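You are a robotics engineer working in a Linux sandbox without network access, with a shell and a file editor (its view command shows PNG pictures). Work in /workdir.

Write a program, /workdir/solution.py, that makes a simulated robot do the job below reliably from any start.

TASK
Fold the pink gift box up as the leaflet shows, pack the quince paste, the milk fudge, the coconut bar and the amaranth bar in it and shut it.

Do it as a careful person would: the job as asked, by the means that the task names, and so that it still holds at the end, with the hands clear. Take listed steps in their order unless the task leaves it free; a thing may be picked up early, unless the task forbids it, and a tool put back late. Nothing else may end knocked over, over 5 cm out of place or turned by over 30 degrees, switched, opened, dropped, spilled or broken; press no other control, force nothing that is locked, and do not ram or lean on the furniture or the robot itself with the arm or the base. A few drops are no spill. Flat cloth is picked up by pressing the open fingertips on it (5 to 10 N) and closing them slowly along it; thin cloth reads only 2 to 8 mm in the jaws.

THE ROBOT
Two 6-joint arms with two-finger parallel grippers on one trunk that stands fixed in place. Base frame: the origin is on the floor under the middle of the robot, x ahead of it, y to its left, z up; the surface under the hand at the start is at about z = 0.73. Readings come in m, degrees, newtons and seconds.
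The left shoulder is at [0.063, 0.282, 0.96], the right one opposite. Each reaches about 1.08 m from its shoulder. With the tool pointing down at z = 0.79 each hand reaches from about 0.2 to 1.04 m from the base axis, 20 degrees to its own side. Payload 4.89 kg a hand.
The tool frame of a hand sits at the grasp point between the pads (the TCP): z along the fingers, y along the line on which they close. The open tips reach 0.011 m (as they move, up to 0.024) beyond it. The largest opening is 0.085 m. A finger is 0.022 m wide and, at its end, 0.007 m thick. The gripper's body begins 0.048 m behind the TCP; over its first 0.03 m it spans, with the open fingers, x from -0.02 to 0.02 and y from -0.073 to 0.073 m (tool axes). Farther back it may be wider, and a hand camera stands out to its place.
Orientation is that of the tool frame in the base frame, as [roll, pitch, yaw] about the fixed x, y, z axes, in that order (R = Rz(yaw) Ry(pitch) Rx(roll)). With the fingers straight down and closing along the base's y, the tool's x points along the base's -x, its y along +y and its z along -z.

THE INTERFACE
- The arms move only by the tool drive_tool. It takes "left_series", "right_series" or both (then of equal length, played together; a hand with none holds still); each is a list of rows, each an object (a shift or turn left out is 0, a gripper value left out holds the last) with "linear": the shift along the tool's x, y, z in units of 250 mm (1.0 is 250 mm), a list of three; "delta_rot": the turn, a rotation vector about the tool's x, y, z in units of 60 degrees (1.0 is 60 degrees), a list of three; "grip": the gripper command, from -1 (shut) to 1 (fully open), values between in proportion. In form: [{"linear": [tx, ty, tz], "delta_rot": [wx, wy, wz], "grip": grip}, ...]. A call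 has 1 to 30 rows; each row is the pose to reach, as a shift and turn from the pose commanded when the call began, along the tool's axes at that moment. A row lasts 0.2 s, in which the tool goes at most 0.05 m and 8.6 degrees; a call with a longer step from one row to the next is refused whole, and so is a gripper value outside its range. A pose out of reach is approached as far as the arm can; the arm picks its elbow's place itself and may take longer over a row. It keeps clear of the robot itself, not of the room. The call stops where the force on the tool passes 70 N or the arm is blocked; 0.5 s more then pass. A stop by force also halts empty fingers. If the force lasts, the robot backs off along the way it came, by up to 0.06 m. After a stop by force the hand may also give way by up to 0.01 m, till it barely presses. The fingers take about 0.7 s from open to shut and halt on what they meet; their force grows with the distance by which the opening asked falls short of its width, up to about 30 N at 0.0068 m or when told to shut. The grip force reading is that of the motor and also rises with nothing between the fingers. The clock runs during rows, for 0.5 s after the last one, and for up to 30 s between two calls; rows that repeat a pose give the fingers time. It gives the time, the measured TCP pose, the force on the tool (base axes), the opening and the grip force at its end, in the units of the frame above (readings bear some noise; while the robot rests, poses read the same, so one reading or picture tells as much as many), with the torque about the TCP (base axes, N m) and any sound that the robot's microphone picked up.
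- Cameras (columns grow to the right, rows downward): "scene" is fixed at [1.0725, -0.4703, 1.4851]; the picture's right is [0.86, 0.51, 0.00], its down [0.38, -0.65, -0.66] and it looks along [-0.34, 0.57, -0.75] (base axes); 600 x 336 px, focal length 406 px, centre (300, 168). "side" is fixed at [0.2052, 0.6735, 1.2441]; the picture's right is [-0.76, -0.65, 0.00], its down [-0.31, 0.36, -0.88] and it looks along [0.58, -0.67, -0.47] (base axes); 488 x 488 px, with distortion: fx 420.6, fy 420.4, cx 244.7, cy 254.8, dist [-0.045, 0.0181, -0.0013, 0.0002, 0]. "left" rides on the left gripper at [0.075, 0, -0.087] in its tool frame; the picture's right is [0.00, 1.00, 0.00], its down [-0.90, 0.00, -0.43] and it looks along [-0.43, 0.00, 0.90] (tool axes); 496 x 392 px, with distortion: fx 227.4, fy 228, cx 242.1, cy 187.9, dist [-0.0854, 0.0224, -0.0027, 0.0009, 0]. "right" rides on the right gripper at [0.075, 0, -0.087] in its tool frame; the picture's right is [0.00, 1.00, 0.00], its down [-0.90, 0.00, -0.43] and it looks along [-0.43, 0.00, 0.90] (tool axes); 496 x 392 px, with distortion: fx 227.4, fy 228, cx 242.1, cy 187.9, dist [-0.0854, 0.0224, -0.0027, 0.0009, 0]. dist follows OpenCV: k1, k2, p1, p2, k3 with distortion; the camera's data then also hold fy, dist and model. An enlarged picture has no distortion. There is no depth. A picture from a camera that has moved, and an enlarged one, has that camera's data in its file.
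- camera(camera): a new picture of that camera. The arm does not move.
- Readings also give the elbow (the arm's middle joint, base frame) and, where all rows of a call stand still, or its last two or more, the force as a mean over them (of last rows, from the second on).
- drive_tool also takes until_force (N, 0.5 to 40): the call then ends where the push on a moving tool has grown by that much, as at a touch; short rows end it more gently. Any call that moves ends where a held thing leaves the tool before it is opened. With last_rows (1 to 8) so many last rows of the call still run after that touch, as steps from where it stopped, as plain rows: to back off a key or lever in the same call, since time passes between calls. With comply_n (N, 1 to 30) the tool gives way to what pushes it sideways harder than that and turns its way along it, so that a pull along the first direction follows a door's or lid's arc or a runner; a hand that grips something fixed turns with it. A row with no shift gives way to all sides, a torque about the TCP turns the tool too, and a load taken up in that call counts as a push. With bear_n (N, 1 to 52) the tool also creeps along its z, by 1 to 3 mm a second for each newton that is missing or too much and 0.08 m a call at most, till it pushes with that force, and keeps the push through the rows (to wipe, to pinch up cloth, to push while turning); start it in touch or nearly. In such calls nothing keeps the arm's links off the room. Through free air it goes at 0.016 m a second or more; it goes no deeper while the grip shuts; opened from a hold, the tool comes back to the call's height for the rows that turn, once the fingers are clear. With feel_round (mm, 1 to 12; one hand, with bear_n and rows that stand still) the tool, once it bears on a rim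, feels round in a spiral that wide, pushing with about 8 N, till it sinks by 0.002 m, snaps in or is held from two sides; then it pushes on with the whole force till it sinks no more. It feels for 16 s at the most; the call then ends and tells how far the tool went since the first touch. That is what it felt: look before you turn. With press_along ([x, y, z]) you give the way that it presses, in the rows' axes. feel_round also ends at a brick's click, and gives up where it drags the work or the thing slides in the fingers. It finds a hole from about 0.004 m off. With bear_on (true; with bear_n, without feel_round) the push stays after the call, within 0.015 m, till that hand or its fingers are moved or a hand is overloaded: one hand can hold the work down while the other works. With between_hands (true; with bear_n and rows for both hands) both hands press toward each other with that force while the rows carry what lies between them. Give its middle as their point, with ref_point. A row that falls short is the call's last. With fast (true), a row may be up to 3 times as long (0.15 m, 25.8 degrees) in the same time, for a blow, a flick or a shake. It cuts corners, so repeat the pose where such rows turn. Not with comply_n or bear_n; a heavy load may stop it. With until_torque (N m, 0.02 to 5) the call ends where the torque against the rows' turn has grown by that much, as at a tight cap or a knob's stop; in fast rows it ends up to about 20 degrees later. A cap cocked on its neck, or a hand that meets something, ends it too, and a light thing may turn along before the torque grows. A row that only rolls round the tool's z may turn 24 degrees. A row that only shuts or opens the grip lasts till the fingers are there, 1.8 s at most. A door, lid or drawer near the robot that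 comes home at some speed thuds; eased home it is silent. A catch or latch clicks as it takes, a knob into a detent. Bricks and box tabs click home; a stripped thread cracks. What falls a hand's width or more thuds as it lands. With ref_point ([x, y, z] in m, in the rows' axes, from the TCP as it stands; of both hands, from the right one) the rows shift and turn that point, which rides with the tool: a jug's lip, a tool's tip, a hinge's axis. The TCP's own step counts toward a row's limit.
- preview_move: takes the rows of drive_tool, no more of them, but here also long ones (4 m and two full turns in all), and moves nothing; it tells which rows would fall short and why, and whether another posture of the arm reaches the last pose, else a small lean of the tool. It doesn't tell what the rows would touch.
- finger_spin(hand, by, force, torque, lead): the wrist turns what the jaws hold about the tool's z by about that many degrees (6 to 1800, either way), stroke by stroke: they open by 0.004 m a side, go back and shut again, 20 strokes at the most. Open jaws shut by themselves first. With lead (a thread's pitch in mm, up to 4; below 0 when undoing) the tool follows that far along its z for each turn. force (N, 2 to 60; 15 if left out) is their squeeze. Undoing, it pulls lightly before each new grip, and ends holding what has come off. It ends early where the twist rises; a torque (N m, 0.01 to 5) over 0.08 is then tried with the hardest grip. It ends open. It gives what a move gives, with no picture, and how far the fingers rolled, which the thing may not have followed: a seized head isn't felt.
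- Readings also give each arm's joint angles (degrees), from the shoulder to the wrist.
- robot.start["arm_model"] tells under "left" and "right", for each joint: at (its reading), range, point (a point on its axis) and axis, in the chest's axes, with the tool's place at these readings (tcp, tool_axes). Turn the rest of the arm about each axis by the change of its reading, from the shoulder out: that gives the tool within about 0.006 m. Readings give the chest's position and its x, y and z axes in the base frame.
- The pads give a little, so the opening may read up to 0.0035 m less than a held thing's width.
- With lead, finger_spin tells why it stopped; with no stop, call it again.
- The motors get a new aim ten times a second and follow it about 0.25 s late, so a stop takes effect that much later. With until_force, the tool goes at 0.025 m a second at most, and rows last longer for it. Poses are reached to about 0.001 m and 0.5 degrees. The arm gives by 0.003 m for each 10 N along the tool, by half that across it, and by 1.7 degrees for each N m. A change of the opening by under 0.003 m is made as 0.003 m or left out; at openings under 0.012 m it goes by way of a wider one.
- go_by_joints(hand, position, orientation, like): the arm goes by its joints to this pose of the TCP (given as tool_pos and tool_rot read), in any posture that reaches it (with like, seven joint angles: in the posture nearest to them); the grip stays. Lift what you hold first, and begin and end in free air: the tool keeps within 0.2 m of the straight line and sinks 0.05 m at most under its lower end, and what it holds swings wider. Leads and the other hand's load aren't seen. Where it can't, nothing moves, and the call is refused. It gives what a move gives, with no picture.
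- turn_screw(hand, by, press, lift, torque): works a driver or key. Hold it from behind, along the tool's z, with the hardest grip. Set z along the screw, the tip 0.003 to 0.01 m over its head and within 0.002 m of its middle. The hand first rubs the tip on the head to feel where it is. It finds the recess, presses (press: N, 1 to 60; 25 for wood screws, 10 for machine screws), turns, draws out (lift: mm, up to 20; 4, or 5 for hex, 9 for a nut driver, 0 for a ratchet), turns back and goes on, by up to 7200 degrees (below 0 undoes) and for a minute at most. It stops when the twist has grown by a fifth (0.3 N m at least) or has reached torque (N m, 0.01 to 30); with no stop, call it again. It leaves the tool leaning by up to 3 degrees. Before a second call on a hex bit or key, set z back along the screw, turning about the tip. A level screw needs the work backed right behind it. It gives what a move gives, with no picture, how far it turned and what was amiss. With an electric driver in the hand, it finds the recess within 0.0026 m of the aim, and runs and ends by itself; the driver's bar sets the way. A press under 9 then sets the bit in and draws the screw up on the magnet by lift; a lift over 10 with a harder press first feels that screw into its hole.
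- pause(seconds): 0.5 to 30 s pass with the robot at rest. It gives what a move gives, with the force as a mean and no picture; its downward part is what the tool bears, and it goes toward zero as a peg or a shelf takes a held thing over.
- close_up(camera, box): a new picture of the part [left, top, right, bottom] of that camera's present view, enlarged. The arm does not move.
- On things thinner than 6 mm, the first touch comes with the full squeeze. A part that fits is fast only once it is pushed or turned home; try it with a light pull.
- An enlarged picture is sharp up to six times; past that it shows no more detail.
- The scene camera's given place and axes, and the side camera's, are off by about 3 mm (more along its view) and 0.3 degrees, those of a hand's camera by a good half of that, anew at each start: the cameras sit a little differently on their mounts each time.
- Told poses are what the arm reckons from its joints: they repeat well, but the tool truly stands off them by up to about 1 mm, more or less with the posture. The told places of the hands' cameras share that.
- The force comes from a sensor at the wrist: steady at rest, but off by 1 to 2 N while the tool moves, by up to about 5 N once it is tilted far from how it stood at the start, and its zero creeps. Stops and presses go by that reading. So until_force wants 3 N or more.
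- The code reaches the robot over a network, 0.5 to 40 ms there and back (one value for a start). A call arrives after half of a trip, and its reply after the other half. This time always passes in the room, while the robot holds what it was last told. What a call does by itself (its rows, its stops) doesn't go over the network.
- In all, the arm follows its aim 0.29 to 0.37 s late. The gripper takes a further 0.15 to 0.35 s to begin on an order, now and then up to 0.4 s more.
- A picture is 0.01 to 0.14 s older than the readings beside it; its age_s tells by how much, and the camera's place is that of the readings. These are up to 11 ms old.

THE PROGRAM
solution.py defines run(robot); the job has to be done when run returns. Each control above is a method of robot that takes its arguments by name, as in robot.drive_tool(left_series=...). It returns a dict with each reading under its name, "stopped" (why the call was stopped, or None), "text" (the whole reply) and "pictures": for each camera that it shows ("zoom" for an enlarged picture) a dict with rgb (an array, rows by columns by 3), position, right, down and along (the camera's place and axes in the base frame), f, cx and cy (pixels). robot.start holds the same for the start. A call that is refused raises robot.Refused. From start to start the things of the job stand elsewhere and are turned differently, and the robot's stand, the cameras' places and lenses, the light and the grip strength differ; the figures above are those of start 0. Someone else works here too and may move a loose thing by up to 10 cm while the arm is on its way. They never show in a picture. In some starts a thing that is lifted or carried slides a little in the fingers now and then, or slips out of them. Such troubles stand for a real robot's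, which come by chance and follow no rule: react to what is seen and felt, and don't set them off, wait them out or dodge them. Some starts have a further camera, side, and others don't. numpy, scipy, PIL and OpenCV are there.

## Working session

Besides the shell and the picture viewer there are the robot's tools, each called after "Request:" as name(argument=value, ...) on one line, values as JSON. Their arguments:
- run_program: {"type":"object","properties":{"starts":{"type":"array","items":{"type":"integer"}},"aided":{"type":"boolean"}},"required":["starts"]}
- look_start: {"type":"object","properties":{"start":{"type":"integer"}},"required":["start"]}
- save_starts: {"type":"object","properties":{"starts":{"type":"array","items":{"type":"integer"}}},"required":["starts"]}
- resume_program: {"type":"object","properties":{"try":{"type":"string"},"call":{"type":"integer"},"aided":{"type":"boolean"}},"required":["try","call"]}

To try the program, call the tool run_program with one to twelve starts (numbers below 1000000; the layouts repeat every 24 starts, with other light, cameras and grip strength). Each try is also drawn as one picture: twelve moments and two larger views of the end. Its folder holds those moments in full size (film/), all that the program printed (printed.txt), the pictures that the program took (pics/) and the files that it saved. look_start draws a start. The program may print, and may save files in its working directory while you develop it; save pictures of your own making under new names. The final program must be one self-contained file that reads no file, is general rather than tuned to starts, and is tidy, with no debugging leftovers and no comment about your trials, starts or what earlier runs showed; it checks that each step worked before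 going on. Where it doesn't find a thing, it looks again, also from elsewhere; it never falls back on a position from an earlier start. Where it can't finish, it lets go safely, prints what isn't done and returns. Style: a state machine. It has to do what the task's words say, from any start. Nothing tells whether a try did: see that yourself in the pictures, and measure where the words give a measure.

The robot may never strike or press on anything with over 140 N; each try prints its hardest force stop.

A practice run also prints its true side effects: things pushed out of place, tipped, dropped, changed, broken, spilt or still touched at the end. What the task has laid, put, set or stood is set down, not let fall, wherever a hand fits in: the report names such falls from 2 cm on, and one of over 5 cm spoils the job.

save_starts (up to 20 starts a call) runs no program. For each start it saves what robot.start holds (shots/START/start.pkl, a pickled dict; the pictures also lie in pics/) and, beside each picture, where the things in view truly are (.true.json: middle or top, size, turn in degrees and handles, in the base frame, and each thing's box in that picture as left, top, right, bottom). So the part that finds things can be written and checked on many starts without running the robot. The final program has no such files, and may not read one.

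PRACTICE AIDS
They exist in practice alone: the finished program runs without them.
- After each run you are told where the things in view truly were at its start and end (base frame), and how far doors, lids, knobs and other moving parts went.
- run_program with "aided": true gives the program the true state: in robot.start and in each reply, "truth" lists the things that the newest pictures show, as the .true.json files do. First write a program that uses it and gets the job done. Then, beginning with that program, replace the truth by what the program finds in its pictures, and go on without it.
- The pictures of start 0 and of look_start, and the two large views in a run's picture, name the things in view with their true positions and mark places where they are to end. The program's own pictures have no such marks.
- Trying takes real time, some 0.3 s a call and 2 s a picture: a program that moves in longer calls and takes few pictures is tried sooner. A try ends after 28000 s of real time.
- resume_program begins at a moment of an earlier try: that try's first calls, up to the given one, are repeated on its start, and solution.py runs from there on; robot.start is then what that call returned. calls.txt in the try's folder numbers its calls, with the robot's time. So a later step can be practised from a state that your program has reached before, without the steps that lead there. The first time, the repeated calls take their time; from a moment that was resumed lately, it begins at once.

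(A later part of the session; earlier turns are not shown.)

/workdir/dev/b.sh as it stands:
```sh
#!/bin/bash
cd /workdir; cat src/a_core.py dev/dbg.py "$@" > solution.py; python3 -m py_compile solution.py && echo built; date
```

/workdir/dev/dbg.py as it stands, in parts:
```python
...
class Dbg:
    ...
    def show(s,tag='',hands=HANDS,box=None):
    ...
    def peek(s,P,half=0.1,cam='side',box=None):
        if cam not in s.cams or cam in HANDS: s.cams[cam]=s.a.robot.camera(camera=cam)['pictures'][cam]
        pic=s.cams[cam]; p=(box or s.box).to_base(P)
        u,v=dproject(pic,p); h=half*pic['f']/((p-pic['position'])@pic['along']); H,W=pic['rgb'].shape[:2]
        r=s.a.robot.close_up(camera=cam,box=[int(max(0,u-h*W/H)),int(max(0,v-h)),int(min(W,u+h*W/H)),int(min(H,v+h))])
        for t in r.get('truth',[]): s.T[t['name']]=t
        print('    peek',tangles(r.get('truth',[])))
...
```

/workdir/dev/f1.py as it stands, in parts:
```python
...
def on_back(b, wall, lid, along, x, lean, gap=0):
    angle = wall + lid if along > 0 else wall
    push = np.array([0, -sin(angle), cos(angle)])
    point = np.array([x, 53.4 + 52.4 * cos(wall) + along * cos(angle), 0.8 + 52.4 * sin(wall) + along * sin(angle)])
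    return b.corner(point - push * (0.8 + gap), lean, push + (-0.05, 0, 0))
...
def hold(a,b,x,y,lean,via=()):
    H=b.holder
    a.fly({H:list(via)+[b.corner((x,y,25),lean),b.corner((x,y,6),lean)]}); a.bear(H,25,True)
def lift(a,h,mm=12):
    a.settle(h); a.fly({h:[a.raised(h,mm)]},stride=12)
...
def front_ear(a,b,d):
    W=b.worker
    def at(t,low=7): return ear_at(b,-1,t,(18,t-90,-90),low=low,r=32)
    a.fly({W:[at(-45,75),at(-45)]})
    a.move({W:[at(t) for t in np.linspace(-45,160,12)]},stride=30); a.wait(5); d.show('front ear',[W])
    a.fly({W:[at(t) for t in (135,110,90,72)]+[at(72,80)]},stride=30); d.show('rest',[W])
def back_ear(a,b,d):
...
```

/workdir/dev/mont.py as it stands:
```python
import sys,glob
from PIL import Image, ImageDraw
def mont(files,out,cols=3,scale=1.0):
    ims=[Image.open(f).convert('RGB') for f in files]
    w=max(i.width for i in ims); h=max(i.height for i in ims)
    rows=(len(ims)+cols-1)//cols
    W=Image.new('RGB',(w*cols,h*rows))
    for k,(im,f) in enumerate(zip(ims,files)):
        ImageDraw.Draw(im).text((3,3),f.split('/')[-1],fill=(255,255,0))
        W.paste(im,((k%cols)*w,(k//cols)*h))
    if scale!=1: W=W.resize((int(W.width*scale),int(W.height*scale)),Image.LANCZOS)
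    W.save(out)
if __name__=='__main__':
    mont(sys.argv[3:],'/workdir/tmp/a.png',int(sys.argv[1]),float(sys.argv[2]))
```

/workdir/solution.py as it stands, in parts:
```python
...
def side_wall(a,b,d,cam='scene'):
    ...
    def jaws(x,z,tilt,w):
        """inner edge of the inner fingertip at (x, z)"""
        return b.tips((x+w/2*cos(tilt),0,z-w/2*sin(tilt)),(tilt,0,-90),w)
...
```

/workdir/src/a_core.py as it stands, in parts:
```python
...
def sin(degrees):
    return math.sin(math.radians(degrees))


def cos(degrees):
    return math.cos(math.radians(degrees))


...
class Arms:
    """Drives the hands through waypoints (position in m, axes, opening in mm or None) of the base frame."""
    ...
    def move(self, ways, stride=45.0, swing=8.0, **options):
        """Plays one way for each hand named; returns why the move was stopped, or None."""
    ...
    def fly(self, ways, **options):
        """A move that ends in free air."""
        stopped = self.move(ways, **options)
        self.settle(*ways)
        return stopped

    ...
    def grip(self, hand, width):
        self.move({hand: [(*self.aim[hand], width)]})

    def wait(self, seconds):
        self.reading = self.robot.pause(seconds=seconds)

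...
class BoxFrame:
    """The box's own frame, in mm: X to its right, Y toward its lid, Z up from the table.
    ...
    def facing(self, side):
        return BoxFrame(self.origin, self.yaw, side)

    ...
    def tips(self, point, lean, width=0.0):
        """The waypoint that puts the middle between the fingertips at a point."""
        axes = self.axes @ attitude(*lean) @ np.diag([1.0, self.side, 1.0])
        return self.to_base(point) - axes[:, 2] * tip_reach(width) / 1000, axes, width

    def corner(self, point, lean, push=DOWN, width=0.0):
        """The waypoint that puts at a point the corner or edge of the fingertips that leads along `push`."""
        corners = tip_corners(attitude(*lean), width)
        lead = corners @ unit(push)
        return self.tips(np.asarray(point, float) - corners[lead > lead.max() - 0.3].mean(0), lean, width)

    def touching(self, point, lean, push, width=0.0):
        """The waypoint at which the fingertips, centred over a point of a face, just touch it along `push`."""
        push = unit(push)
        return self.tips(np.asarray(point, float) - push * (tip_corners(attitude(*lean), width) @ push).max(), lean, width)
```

Request:
resume_program(try="029_start7", call=41, aided=true)

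```text
start 7: the program ran to its end; ended at 111 s after 20 calls; force stops 1, the hardest at 98 N; side effects: sweets box is still touched; sweets box right inner is still touched; picture: runs/030_start7/film.png
truly, at the start (base frame, m): pink gift box middle [0.775, -0.052, 0.731], turned -98.0 degrees; quince paste middle [0.608, 0.176, 0.739], turned 96.0 degrees; pink gift box inside top [0.779, -0.052, 0.732], turned -98.0 degrees; milk fudge middle [0.85, -0.25, 0.739], turned -138.0 degrees; coconut bar middle [0.983, -0.207, 0.739], turned 64.0 degrees; amaranth bar middle [0.685, 0.267, 0.739], turned 85.0 degrees; brass wing nut middle [0.79, 0.397, 0.83], turned -90.0 degrees; pink gift box right front ear middle [0.683, -0.146, 0.731], turned to -0.0 degrees (shut 90.0, open 0.0); pink gift box right inner wall middle [0.751, -0.218, 0.731], turned to 0.0 degrees (shut 90.0, open 0.0); pink gift box right wall top middle [0.755, -0.191, 0.731], turned to 0.0 degrees (shut 90.0, open 0.0); pink gift box right outer wall middle [0.759, -0.163, 0.731], turned to -0.0 degrees (shut 90.0, open 0.0); mill bridge middle [0.79, 0.461, 0.819], turned -90.0 degrees; pink gift box left front ear middle [0.714, 0.065, 0.731], turned to -0.0 degrees (shut 90.0, open 0.0); pink gift box front wall middle [0.697, -0.04, 0.731], turned to 0.0 degrees (shut 90.0, open 0.0); pink gift box left inner wall middle [0.8, 0.114, 0.731], turned to 0.0 degrees (shut 90.0, open 0.0); pink gift box left wall top middle [0.796, 0.087, 0.731], turned to 0.0 degrees (shut 90.0, open 0.0)
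truly, at the end (base frame, m): pink gift box middle [0.634, -0.081, 0.731], turned -90.0 degrees; quince paste middle [0.608, 0.176, 0.739], turned 96.0 degrees; pink gift box inside top [0.638, -0.081, 0.732], turned -90.0 degrees; milk fudge middle [0.85, -0.24, 0.739], turned -138.0 degrees; coconut bar middle [0.983, -0.207, 0.739], turned 64.0 degrees; amaranth bar middle [0.685, 0.267, 0.739], turned 85.0 degrees; pink gift box right front ear middle [0.6, -0.165, 0.758], turned to 89.6 degrees (shut 90.0, open 0.0); pink gift box right wall top middle [0.634, -0.166, 0.785], turned to 47.5 degrees (shut 90.0, open 0.0); pink gift box right inner wall middle [0.634, -0.152, 0.764], turned to 104.7 degrees (shut 90.0, open 0.0); pink gift box right outer wall middle [0.634, -0.167, 0.757], turned to 89.0 degrees (shut 90.0, open 0.0); pink gift box front wall middle [0.576, -0.081, 0.756], turned to 81.8 degrees (shut 90.0, open 0.0); pink gift box left front ear middle [0.571, 0.025, 0.754], turned to -12.2 degrees (shut 90.0, open 0.0); pink gift box left outer wall middle [0.633, 0.031, 0.731], turned to 0.0 degrees (shut 90.0, open 0.0); pink gift box right back ear middle [0.669, -0.165, 0.759], turned to 89.2 degrees (shut 90.0, open 0.0); pink gift box left wall top middle [0.633, 0.059, 0.731], turned to 0.1 degrees (shut 90.0, open 0.0); pink gift box back wall middle [0.692, -0.081, 0.757], turned to 79.9 degrees (shut 90.0, open 0.0)
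truly, parts that move: pink gift box right front ear turns from 90 (shut) to 0 (open) degrees: -0 at the start, -28.3 to 158.1 on the way, 89.6 at the end; pink gift box right inner wall turns from 90 (shut) to 0 (open) degrees: 0 at the start, 0 to 122.8 on the way, 104.7 at the end; pink gift box right wall top turns from 90 (shut) to 0 (open) degrees: 0 at the start, 0 to 52.6 on the way, 47.5 at the end; pink gift box right outer wall turns from 90 (shut) to 0 (open) degrees: -0 at the start, -0 to 93 on the way, 89 at the end; pink gift box left front ear turns from 90 (shut) to 0 (open) degrees: -0 at the start, -28.3 to -0 on the way, -12.2 at the end; pink gift box front wall turns from 90 (shut) to 0 (open) degrees: 0 at the start, 0 to 150.3 on the way, 81.8 at the end; pink gift box left inner wall turns from 90 (shut) to 0 (open) degrees: 0 at the start, 0 to 0 on the way, -0 at the end; pink gift box left wall top turns from 90 (shut) to 0 (open) degrees: 0 at the start, 0 to 0.1 on the way, 0.1 at the end
```

```bash
cd /workdir; cat > dev/last.sh <<'EOF'
#!/bin/bash
# usage: last.sh [cols] [scale] [skip first n pictures]
d=$(ls -d /workdir/runs/* | sort | tail -1)
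echo $d; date
cut -c1-${W:-260} $d/log.txt; tail -n 20 $d/printed.txt
f=$(ls $d/pics/*.png | grep -v /000_ | grep -E "${G:-zoom|left|right}" | tail -n ${N:-12})
[ -n "$f" ] && python3 /workdir/dev/mont.py ${1:-4} ${2:-1} $f
exit 0
EOF
dev/last.sh 3 1
```

```text
/workdir/runs/030_start7
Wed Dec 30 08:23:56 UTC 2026
[92.9] under | r t=[199.3 -68.3 -14.9] e=[0. 0. 0.] F=[ 1.2 -0.5 -0.8] box 591,-78,1,-90 bw=77.5 lbe=-11.4 fw=82 lfe=-12.2 l=-15.6 llw=-1.1 stopped in row 7 (right hand): the force on the tool passed its limit at 98 N (the readings are from after the stop); th
    peek box 608,-70,1,-74 riw=5.4 bw=76.8 fw=82 rwt=5.9 rfe=92.1 lbe=-11.4 lfe=-12.2 row=86.2
[97.3] 91 | r t=[90.2 -5.5 88.9] e=[ 0.6 -0.4  0.6] F=[ 2.9 -1.4 -0.7] box 608,-70,1,-74 riw=5.4 bw=76.8 fw=82 rwt=5.9 rfe=92.1 lbe=-11.4 lfe=-12.2 row=86.2  stops so far: 1, the hardest at 98 N
    peek box 608,-70,1,-74 riw=14.2 rwt=47.2 bw=76.8 rfe=110.4 fw=82 row=93 lbe=-11.4 lfe=-12.2 rbe=102.1
[99.1] 65 | r t=[50.  -1.7 71.6] e=[ 0.7 -1.6  1.1] F=[ 3.  -0.3  0.4] box 608,-70,1,-74 riw=14.2 rwt=47.2 bw=76.8 rfe=110.4 fw=82 row=93 lbe=-11.4 lfe=-12.2 rbe=102.1  stops so far: 1, the hardest at 98 N
    peek box 608,-70,1,-74 riw=11.8 rwt=50.9 rfe=96.7 bw=76.8 row=91.3 fw=81.9 lbe=-11.4 rbe=96.4 lfe=-12.2
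[101.0] open | r t=[71.6 -1.1 63. ] e=[-0.1 -1.1  1.9] F=[ 1.2 -0.3  0.8] w=50.9/0.8 box 608,-70,1,-74 riw=11.8 rwt=50.9 rfe=96.7 bw=76.8 row=91.3 fw=81.9 lbe=-11.4 rbe=96.4 lfe=-12.2  stops so far: 1, the hardest at 98 N
    peek box 608,-70,1,-74 rfe=105 riw=75.7 rwt=44.1 row=92.4 bw=77.7 fw=81.7 rbe=100 lbe=-11.4 lfe=-12.2
[103.2] astride | r t=[62.8 -1.7 32.4] e=[-0.1 -1.7  2.3] F=[ 0.4 -0.2  2.7] w=50.9/0.4 box 608,-70,1,-74 rfe=105.1 riw=75.7 rwt=44.1 row=92.4 bw=77.7 fw=81.7 rbe=100 lbe=-11.4 lfe=-12.2  stops so far: 1, the hardest at 98 N
    peek box 609,-67,1,-75 rfe=91.6 rwt=51.1 riw=84.9 row=88.3 bw=77.6 fw=81.7 rbe=89 lbe=-11.4 lfe=-12.2
[104.7] w36 | r t=[69.7 -1.5 31.3] e=[-0.1 -1.5  1.3] F=[-0.5 -0.1  0.1] w=36.5/1.0 box 609,-67,1,-75 rfe=91.6 rwt=51.1 riw=84.9 row=88.3 bw=77.6 fw=81.7 rbe=89 lbe=-11.4 lfe=-12.2  stops so far: 1, the hardest at 98 N
    peek box 609,-68,1,-75 rfe=90.1 rwt=45.6 riw=107.5 row=89.3 bw=78 fw=81.7 rbe=89.3 lbe=-11.4 lfe=-12.2
[106.3] w24 | r t=[75.9 -1.4 31.4] e=[0. 0. 0.] F=[ 1.  -0.3 -0.3] w=23.7/4.0 box 609,-68,1,-75 rfe=90.1 rwt=45.7 riw=107.5 row=89.3 bw=78 fw=81.7 rbe=89.3 lbe=-11.4 lfe=-12.2 stopped in row 4 (right hand): the held thing left the tool; the commanded pose is n
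    peek box 633,-79,1,-90 rfe=89.7 rwt=45.2 riw=112.4 row=89.5 fw=81.7 lfe=-12.2 rbe=89.4 bw=78.5
[107.9] w14 | r t=[80.4 -0.4 30.9] e=[-0.4 -0.4  0.8] F=[-1.6 -0.9  1.8] w=15.4/3.9 box 633,-79,1,-90 rfe=89.7 rwt=45.2 riw=112.4 row=89.5 fw=81.7 lfe=-12.2 rbe=89.4 bw=78.5  stops so far: 1, the hardest at 98 N
    peek box 633,-79,1,-90 rfe=89.8 rwt=52.6 riw=122.7 row=90.3 fw=81.7 lfe=-12.2 rbe=90.2 bw=79.4
[109.6] shut | r t=[83.7  0.1 29.1] e=[0.3 0.  1.1] F=[ 0.7 -1.   3.6] w=8.0/11.8 box 633,-79,1,-90 rfe=89.8 rwt=52.6 riw=122.8 row=90.3 fw=81.7 lfe=-12.2 rbe=90.2 bw=79.4  stops so far: 1, the hardest at 98 N
    peek box 634,-81,1,-90 rfe=89.6 rwt=47.5 riw=104.7 row=89 fw=81.8 lfe=-12.2 rbe=89.2 bw=79.9
[111.4] open | r t=[83.7  0.1 29.8] e=[0.3 0.  1.4] F=[-0.7  0.4  1. ] w=24.0/0.0 box 634,-81,1,-90 rfe=89.6 rwt=47.5 riw=104.7 row=89 fw=81.8 lfe=-12.2 rbe=89.2 bw=79.9  stops so far: 1, the hardest at 98 N
```

View /workdir/tmp/a.png

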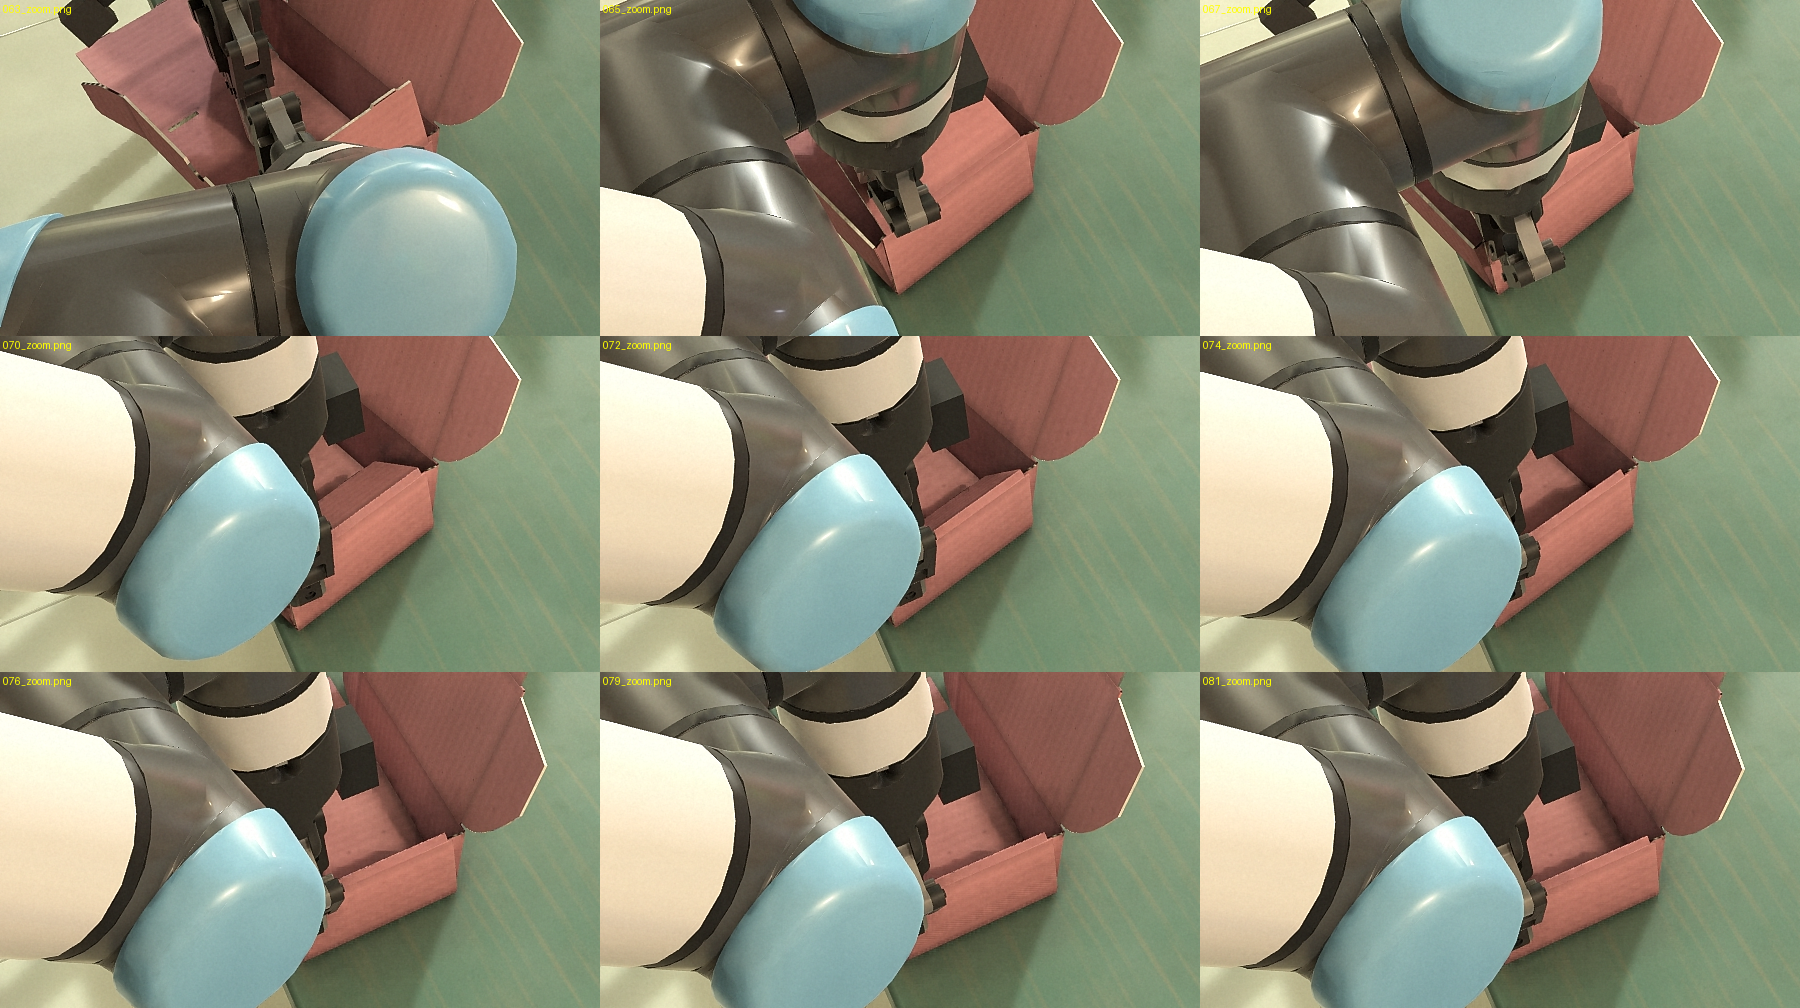

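```bash
cd /workdir; cat > dev/f2.py <<'EOF'
def side_wall(a,b,d,cam='scene'):
    W=b.worker
    pk=lambda:d.peek((80,0,40),0.1,cam,b)
    def lift_at(t):
        rho=np.interp(t,(0,60),(102,92))
        n=np.array([-sin(t),0,cos(t)]); y=np.interp(t,(25,80),(-32,-5)); lean=(35,np.interp(t,(25,80),(-25,0)),-90)
        return b.corner(np.array([85.85+rho*cos(t),y,0.8+rho*sin(t)])-0.8*n,lean,(-.3,0,1) if t<40 else n+(0,0,.3))
    L=(35,-25,-90); up=(-.3,0,1)
    a.fly({W:[b.corner((210,-55,70),L,up),b.corner((205,-55,-9),L,up)]}); d.show('under',[W],b)
    a.move({W:[lift_at(t) for t in (-6,0,12,25,40,55,70,82,91)]},stride=20); pk(); d.show('91',[W],b)
    def over(p,s=40):
        n=np.array([-cos(p),0,-sin(p)]); lean=(np.interp(p,(0,65),(35,25)),0,-90)
        return b.touching(np.array([85.3-s*sin(p),0,52.8+s*cos(p)])-0.8*n,lean,n)
    a.move({W:[over(p) for p in (5,20,35,50,65)]},stride=15); pk(); d.show('65',[W],b)
    def jaws(x,z,tilt,w):
        """inner edge of the inner fingertip at (x, z)"""
        return b.tips((x+w/2*cos(tilt),0,z-w/2*sin(tilt)),(tilt,0,-90),w)
    x,z=85.3-40*sin(65),53.6+40*cos(65)
    a.move({W:[jaws(x,z+1,25,w) for w in (12,22,32,42,50,50)]}); pk(); d.show('open',[W],b)
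    a.move({W:[jaws(x,z,t,50) for x,z,t in ((44,58,18),(41,46,10),(39,36,4),(38,30,0))]},stride=6); pk(); d.show('astride',[W],b)
    for w in (36,24,14):
        a.move({W:[jaws(88-w,30,0,w)]*3},stride=4); pk(); d.show(f'w{w}',[W],b)
    a.move({W:[b.tips((83.4,0,28),(0,0,-90),7)[:2]+(0,)]*5}); pk(); d.show('shut',[W],b)
    a.grip(W,40); pk(); d.show('open',[W],b)
def upright(a,b,d):
    W=b.worker
    def fr(t,r=42): 
        n=np.array([0,sin(t),cos(t)]); return b.corner(np.array([45,-53.4-r*cos(t),0.8+r*sin(t)])-0.8*n,(25,-70,-90),n)
    a.fly({W:[b.tips((60,-90,90),(25,-70,-90)),fr(68)]}); a.move({W:[fr(80),fr(95)]},stride=8); a.wait(1); d.show('front pushed',[W],b)
    a.fly({W:[fr(68),b.tips((60,-90,90),(25,-70,-90))]},stride=15); d.peek((0,0,50),0.13); 
    a.fly({W:[b.tips((190,-20,100),(40,10,-90)),b.tips((170,110,60),(50,50,-90)),on_back(b,60,0,-12,60,(52,55,-90),6)]})
    a.move({W:[on_back(b,w,0,-12,60,(52,55,-90)) for w in (75,95)]},stride=8); a.wait(1); d.show('back pushed',[W],b)
    a.fly({W:[on_back(b,65,0,-12,60,(52,55,-90),4)]},stride=8); d.show('rest',[W],b)
    a.fly({W:[b.tips((170,110,60),(50,50,-90)),b.tips((190,-20,100),(40,10,-90))]}); d.peek((0,0,50),0.13)
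def swap(a,b,d,x=-40,y=12,lean=(25,180,-90)):
    H=b.holder; n=b.facing(-b.side)
    lift(a,H); a.fly({H:[b.tips((-70,0,100),(25,180,-90)),b.tips((-190,-10,110),(30,180,-90))]})
    hold(a,n,x,y,lean,[n.tips((x-20,y-10,100),lean)]); d.show('swapped',box=n)
    return n
def run(robot):
    a=Arms(robot); b=BoxFrame((0.591,-0.078,0.73),-90.03); d=Dbg(a,b)
    a.fly({'right':[b.tips((170,-10,110),(30,0,-90))]})
    b=d.box=swap(a,b,d)
    back_ear(a,b,d); front_ear(a,b,d); d.peek((0,0,40),0.13)
    upright(a,b,d)
    side_wall(a,b,d,'side')
EOF
dev/b.sh dev/f1.py dev/f2.py
```

```text
built
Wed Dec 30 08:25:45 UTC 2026
```

Request:
resume_program(try="029_start7", call=41, aided=true)

```text
start 7: the program ran to its end; ended at 165 s after 47 calls; force stops 0; side effects: sweets box is still touched; sweets box left back ear is still touched; picture: runs/031_start7/film.png
truly, at the start (base frame, m): pink gift box middle [0.775, -0.052, 0.731], turned -98.0 degrees; quince paste middle [0.608, 0.176, 0.739], turned 96.0 degrees; pink gift box inside top [0.779, -0.052, 0.732], turned -98.0 degrees; milk fudge middle [0.85, -0.25, 0.739], turned -138.0 degrees; coconut bar middle [0.983, -0.207, 0.739], turned 64.0 degrees; amaranth bar middle [0.685, 0.267, 0.739], turned 85.0 degrees; brass wing nut middle [0.79, 0.397, 0.83], turned -90.0 degrees; pink gift box right front ear middle [0.683, -0.146, 0.731], turned to -0.0 degrees (shut 90.0, open 0.0); pink gift box right inner wall middle [0.751, -0.218, 0.731], turned to 0.0 degrees (shut 90.0, open 0.0); pink gift box right wall top middle [0.755, -0.191, 0.731], turned to 0.0 degrees (shut 90.0, open 0.0); pink gift box right outer wall middle [0.759, -0.163, 0.731], turned to -0.0 degrees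 (shut 90.0, open 0.0); mill bridge middle [0.79, 0.461, 0.819], turned -90.0 degrees; pink gift box left front ear middle [0.714, 0.065, 0.731], turned to -0.0 degrees (shut 90.0, open 0.0); pink gift box front wall middle [0.697, -0.04, 0.731], turned to 0.0 degrees (shut 90.0, open 0.0); pink gift box left inner wall middle [0.8, 0.114, 0.731], turned to 0.0 degrees (shut 90.0, open 0.0); pink gift box left wall top middle [0.796, 0.087, 0.731], turned to 0.0 degrees (shut 90.0, open 0.0)
truly, at the end (base frame, m): pink gift box middle [0.593, -0.104, 0.731], turned -88.0 degrees; quince paste middle [0.608, 0.176, 0.739], turned 96.0 degrees; pink gift box inside top [0.597, -0.104, 0.732], turned -88.0 degrees; milk fudge middle [0.85, -0.24, 0.739], turned -138.0 degrees; coconut bar middle [0.983, -0.207, 0.739], turned 64.0 degrees; amaranth bar middle [0.685, 0.267, 0.739], turned 85.0 degrees; pink gift box left back ear middle [0.626, -0.017, 0.76], turned to 84.9 degrees (shut 90.0, open 0.0); pink gift box back wall middle [0.652, -0.102, 0.756], turned to 76.6 degrees (shut 90.0, open 0.0); pink gift box left outer wall middle [0.589, 0.008, 0.731], turned to 0.0 degrees (shut 90.0, open 0.0); pink gift box left wall top middle [0.588, 0.036, 0.731], turned to 1.1 degrees (shut 90.0, open 0.0); pink gift box left front ear middle [0.535, 0.001, 0.755], turned to 2.0 degrees (shut 90.0, open 0.0); pink gift box front wall middle [0.538, -0.106, 0.757], turned to 87.6 degrees (shut 90.0, open 0.0); pink gift box right back ear middle [0.634, -0.194, 0.76], turned to 70.7 degrees (shut 90.0, open 0.0); pink gift box left inner wall middle [0.587, 0.064, 0.732], turned to 0.9 degrees (shut 90.0, open 0.0); pink gift box right front ear middle [0.565, -0.189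, 0.756], turned to 88.5 degrees (shut 90.0, open 0.0); pink gift box right outer wall middle [0.597, -0.216, 0.731], turned to 0.2 degrees (shut 90.0, open 0.0)
truly, parts that move: pink gift box right front ear turns from 90 (shut) to 0 (open) degrees: -0 at the start, -0 to 92.3 on the way, 88.5 at the end; pink gift box right inner wall turns from 90 (shut) to 0 (open) degrees: 0 at the start, 0 to 0 on the way, -0 at the end; pink gift box right wall top turns from 90 (shut) to 0 (open) degrees: 0 at the start, 0 to 0.1 on the way, 0.1 at the end; pink gift box right outer wall turns from 90 (shut) to 0 (open) degrees: -0 at the start, -0 to 0.3 on the way, 0.2 at the end; pink gift box left front ear turns from 90 (shut) to 0 (open) degrees: -0 at the start, -12.2 to 2 on the way, 2 at the end; pink gift box front wall turns from 90 (shut) to 0 (open) degrees: 0 at the start, 0 to 92 on the way, 87.6 at the end; pink gift box left inner wall turns from 90 (shut) to 0 (open) degrees: 0 at the start, 0 to 1 on the way, 0.9 at the end; pink gift box left wall top turns from 90 (shut) to 0 (open) degrees: 0 at the start, 0 to 1.3 on the way, 1.1 at the end
```

```bash
cd /workdir; dev/last.sh 4 0.9
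```

```text
/workdir/runs/031_start7
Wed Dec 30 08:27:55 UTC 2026
[98.9] swapped | l t=[189.  -10.1 110.3] e=[ 0.2 -0.1  0.1] F=[ 0.3 -0.9  0.6] | r t=[-34.5  12.4   2.3] e=[0. 0. 0.] F=[-4.1 -2.  10.9] box 584,-75,1,-81 rbe=62.7 rfe=88.3 bw=89.8 row=0.3 fw=84.2 rlw=0.6 l=-16 llw=-1.1 
    peek box 584,-75,1,-81 rbe=61.3 rfe=88.1 lbe=-11.3 bw=89.2 row=0.3 fw=84.1 llw=-1.1 rlw=0.6 l=-16
[112.2] back ear | l t=[64.6 31.6 12.3] e=[6.6 0.7 0.6] F=[18.8  1.2  2.8] box 587,-105,1,-84 lbe=140.3 bw=91.3 rbe=70.8 fw=83.8 rfe=88.5 llw=121.7 
    peek box 587,-105,1,-84 lbe=140.3 bw=91.3 rbe=70.8 fw=83.8 rfe=88.5 llw=121.7
[115.2] rest | l t=[149.5  -0.7  80.2] e=[0. 0. 0.] F=[-0.  -0.7  0.6] box 587,-105,1,-84 bw=82.9 rbe=70.8 fw=83.8 rfe=88.5 l=-17.3 lbe=81.7 llw=70.3 
[126.9] front ear | l t=[ 60.6 -23.7   4.5] e=[ 3.   6.6 -6.3] F=[ 9.   5.2 17.3] box 587,-105,1,-84 lbe=81.7 bw=69.1 lfe=1.1 lwt=1.3 fw=87.3 rbe=70.6 rfe=88.5 liw=1 row=0.3 
[129.0] rest | l t=[102.5 -23.3  70.1] e=[0. 0. 0.] F=[0.9 0.2 0.5] box 587,-105,1,-84 bw=69.2 fw=87.3 rbe=70.6 rfe=88.5 lfe=1.1 lwt=1.3 lbe=81.7 liw=1 row=0.3 
    peek box 587,-105,1,-84 bw=69.2 fw=87.3 rbe=70.6 rfe=88.5 lfe=1.1 lwt=1.3 lbe=81.7 liw=1 row=0.3
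[133.8] front pushed | l t=[ 39.2 -63.5  39.2] e=[ 0.9 -2.5 -0. ] F=[ 4.8 -8.2  1.6] box 593,-104,1,-88 lfe=2 bw=69.4 fw=92 rfe=88.5 rbe=70.7 lbe=81.6 l=-16.6 lwt=1.1 
    peek box 593,-104,1,-88 bw=69.4 fw=87.6 rbe=70.7 rfe=88.5 lfe=2 lbe=81.6 l=-16.6
[142.2] back pushed | l t=[52.9 61.  37.1] e=[0.6 1.  0. ] F=[ 2.2 -0.7  0.7] box 593,-104,1,-88 bw=91.1 lbe=81.6 llw=70.1 fw=87.6 rbe=70.7 rfe=88.5 l=-16.8 lwt=1.1 
[143.7] rest | l t=[64.2 82.2 25.9] e=[0. 0. 0.] F=[ 0.9 -3.2  0.8] box 593,-104,1,-88 bw=82.9 lbe=81.6 fw=87.6 rbe=70.7 rfe=88.5 llw=70.1 l=-16.8 lwt=1.1 
    peek box 593,-104,1,-88 bw=82.9 fw=87.6 rbe=70.7 rfe=88.5 l=-16.8 lbe=81.6 rlw=0.3 liw=0.9
[147.6] under | l t=[209.5 -65.4 -14.7] e=[0. 0. 0.] F=[ 0.2 -0.3  1.7] box 593,-104,1,-88 bw=82.9 fw=87.6 rbe=70.7 rfe=88.5 liw=0.9 l=-16.8 lbe=81.6 lwt=1.1 
    peek box 593,-104,1,-88 bw=82.9 fw=87.6 rbe=70.7 rfe=88.5 llw=70.1 lbe=81.6 lfe=2 l=-16.8 lwt=1.1
[151.5] 91 | l t=[90.7 -4.3 88.8] e=[ 0.2  0.6 -0.2] F=[ 1.1 -1.6  1.1] box 593,-104,1,-88 bw=82.9 fw=87.6 rbe=70.7 rfe=88.5 llw=70.1 lbe=81.6 lfe=2 l=-16.8 lwt=1.1 
    peek box 593,-104,1,-88 bw=82.9 llw=70.1 fw=87.6 lbe=81.6 rbe=70.7 rfe=88.5 lfe=2 l=-16.8
[153.2] 65 | l t=[49.5  0.6 70.5] e=[0.1 0.6 0. ] F=[ 0.5 -0.7  0.6] box 593,-104,1,-88 bw=82.9 llw=70.1 fw=87.6 lbe=81.6 rbe=70.7 rfe=88.5 lfe=2 l=-16.8 
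    peek box 593,-104,1,-88 bw=82.9 lbe=81.6 fw=87.6 llw=70.1 rbe=70.7 rfe=88.5 lfe=2 lwt=1.1
[155.2] open | l t=[71.9  0.9 60.6] e=[ 0.2  0.9 -0.4] F=[ 0.5 -0.2  1.4] w=50.6/0.1 box 593,-104,1,-88 bw=82.9 lbe=81.6 fw=87.6 llw=70.1 rbe=70.7 rfe=88.5 lfe=2 lwt=1.1 
    peek box 593,-104,1,-88 lbe=81.6 bw=80.5 lfe=2 fw=87.6 lwt=1.1 rbe=70.7 rfe=88.5 llw=70.1 liw=0.9
[157.3] astride | l t=[63.6  0.9 29.7] e=[ 0.6  0.9 -0.4] F=[-0.2  0.4  0.6] w=50.6/0.0 box 593,-104,1,-88 lbe=81.6 bw=80.5 lfe=2 fw=87.6 lwt=1.1 rbe=70.7 rfe=88.5 llw=70.1 liw=0.9 
    peek box 593,-104,1,-88 lbe=81.6 bw=80.5 lfe=2 lwt=1.1 fw=87.6 rbe=70.7 rfe=88.5 liw=0.9 llw=70.1
[158.8] w36 | l t=[70.6  0.9 29.3] e=[ 0.5  0.9 -0.7] F=[-0.6  0.1  0.4] w=36.5/0.0 box 593,-104,1,-88 lbe=81.6 bw=80.5 lfe=2 lwt=1.1 fw=87.6 rbe=70.7 rfe=88.5 liw=0.9 llw=70.1 
    peek box 593,-104,1,-88 lbe=80 bw=80.5 lfe=2 lwt=1.1 fw=87.6 rbe=70.7 rfe=88.5 liw=0.9 llw=70.1
[160.4] w24 | l t=[76.3  0.8 29.8] e=[ 0.3  0.8 -0.2] F=[-1.   0.1  0. ] w=23.7/0.1 box 593,-104,1,-88 lbe=80 bw=80.5 lfe=2 lwt=1.1 fw=87.6 rbe=70.7 rfe=88.5 liw=0.9 llw=70.1 
    peek box 593,-104,1,-88 lbe=67.8 bw=80.4 lwt=1.1 lfe=2 fw=87.6 rbe=70.7 rfe=88.5 liw=0.9 llw=70.1
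[161.9] w14 | l t=[81.3  0.6 29.7] e=[ 0.3  0.6 -0.3] F=[ 0.5  0.3 -0.3] w=13.4/0.1 box 593,-104,1,-88 lbe=67.8 bw=80.4 lwt=1.1 lfe=2 fw=87.6 rbe=70.7 rfe=88.5 liw=0.9 llw=70.1 
    peek box 593,-104,1,-88 lbe=61.4 bw=80.3 lwt=1.1 lfe=2 fw=87.6 rbe=70.7 liw=0.9 rfe=88.5 llw=70.1
[163.6] shut | l t=[83.8  0.5 28.3] e=[0.4 0.5 0.1] F=[ 0.3 -0.5  0.8] box 593,-104,1,-88 lbe=61.4 bw=80.3 lwt=1.1 lfe=2 fw=87.6 rbe=70.7 liw=0.9 rfe=88.5 llw=70.1 
    peek box 593,-104,1,-88 lbe=84.9 bw=76.6 lwt=1.1 lfe=2 fw=87.6 rbe=70.7 liw=0.9 rfe=88.5
[165.2] open | l t=[83.4 -1.8 31. ] e=[-0.  -1.8  1. ] F=[-0.5 -5.7  4.7] w=40.3/0.3 box 593,-104,1,-88 lbe=84.9 bw=76.6 lwt=1.1 lfe=2 fw=87.6 rbe=70.7 liw=0.9 rfe=88.5 
```

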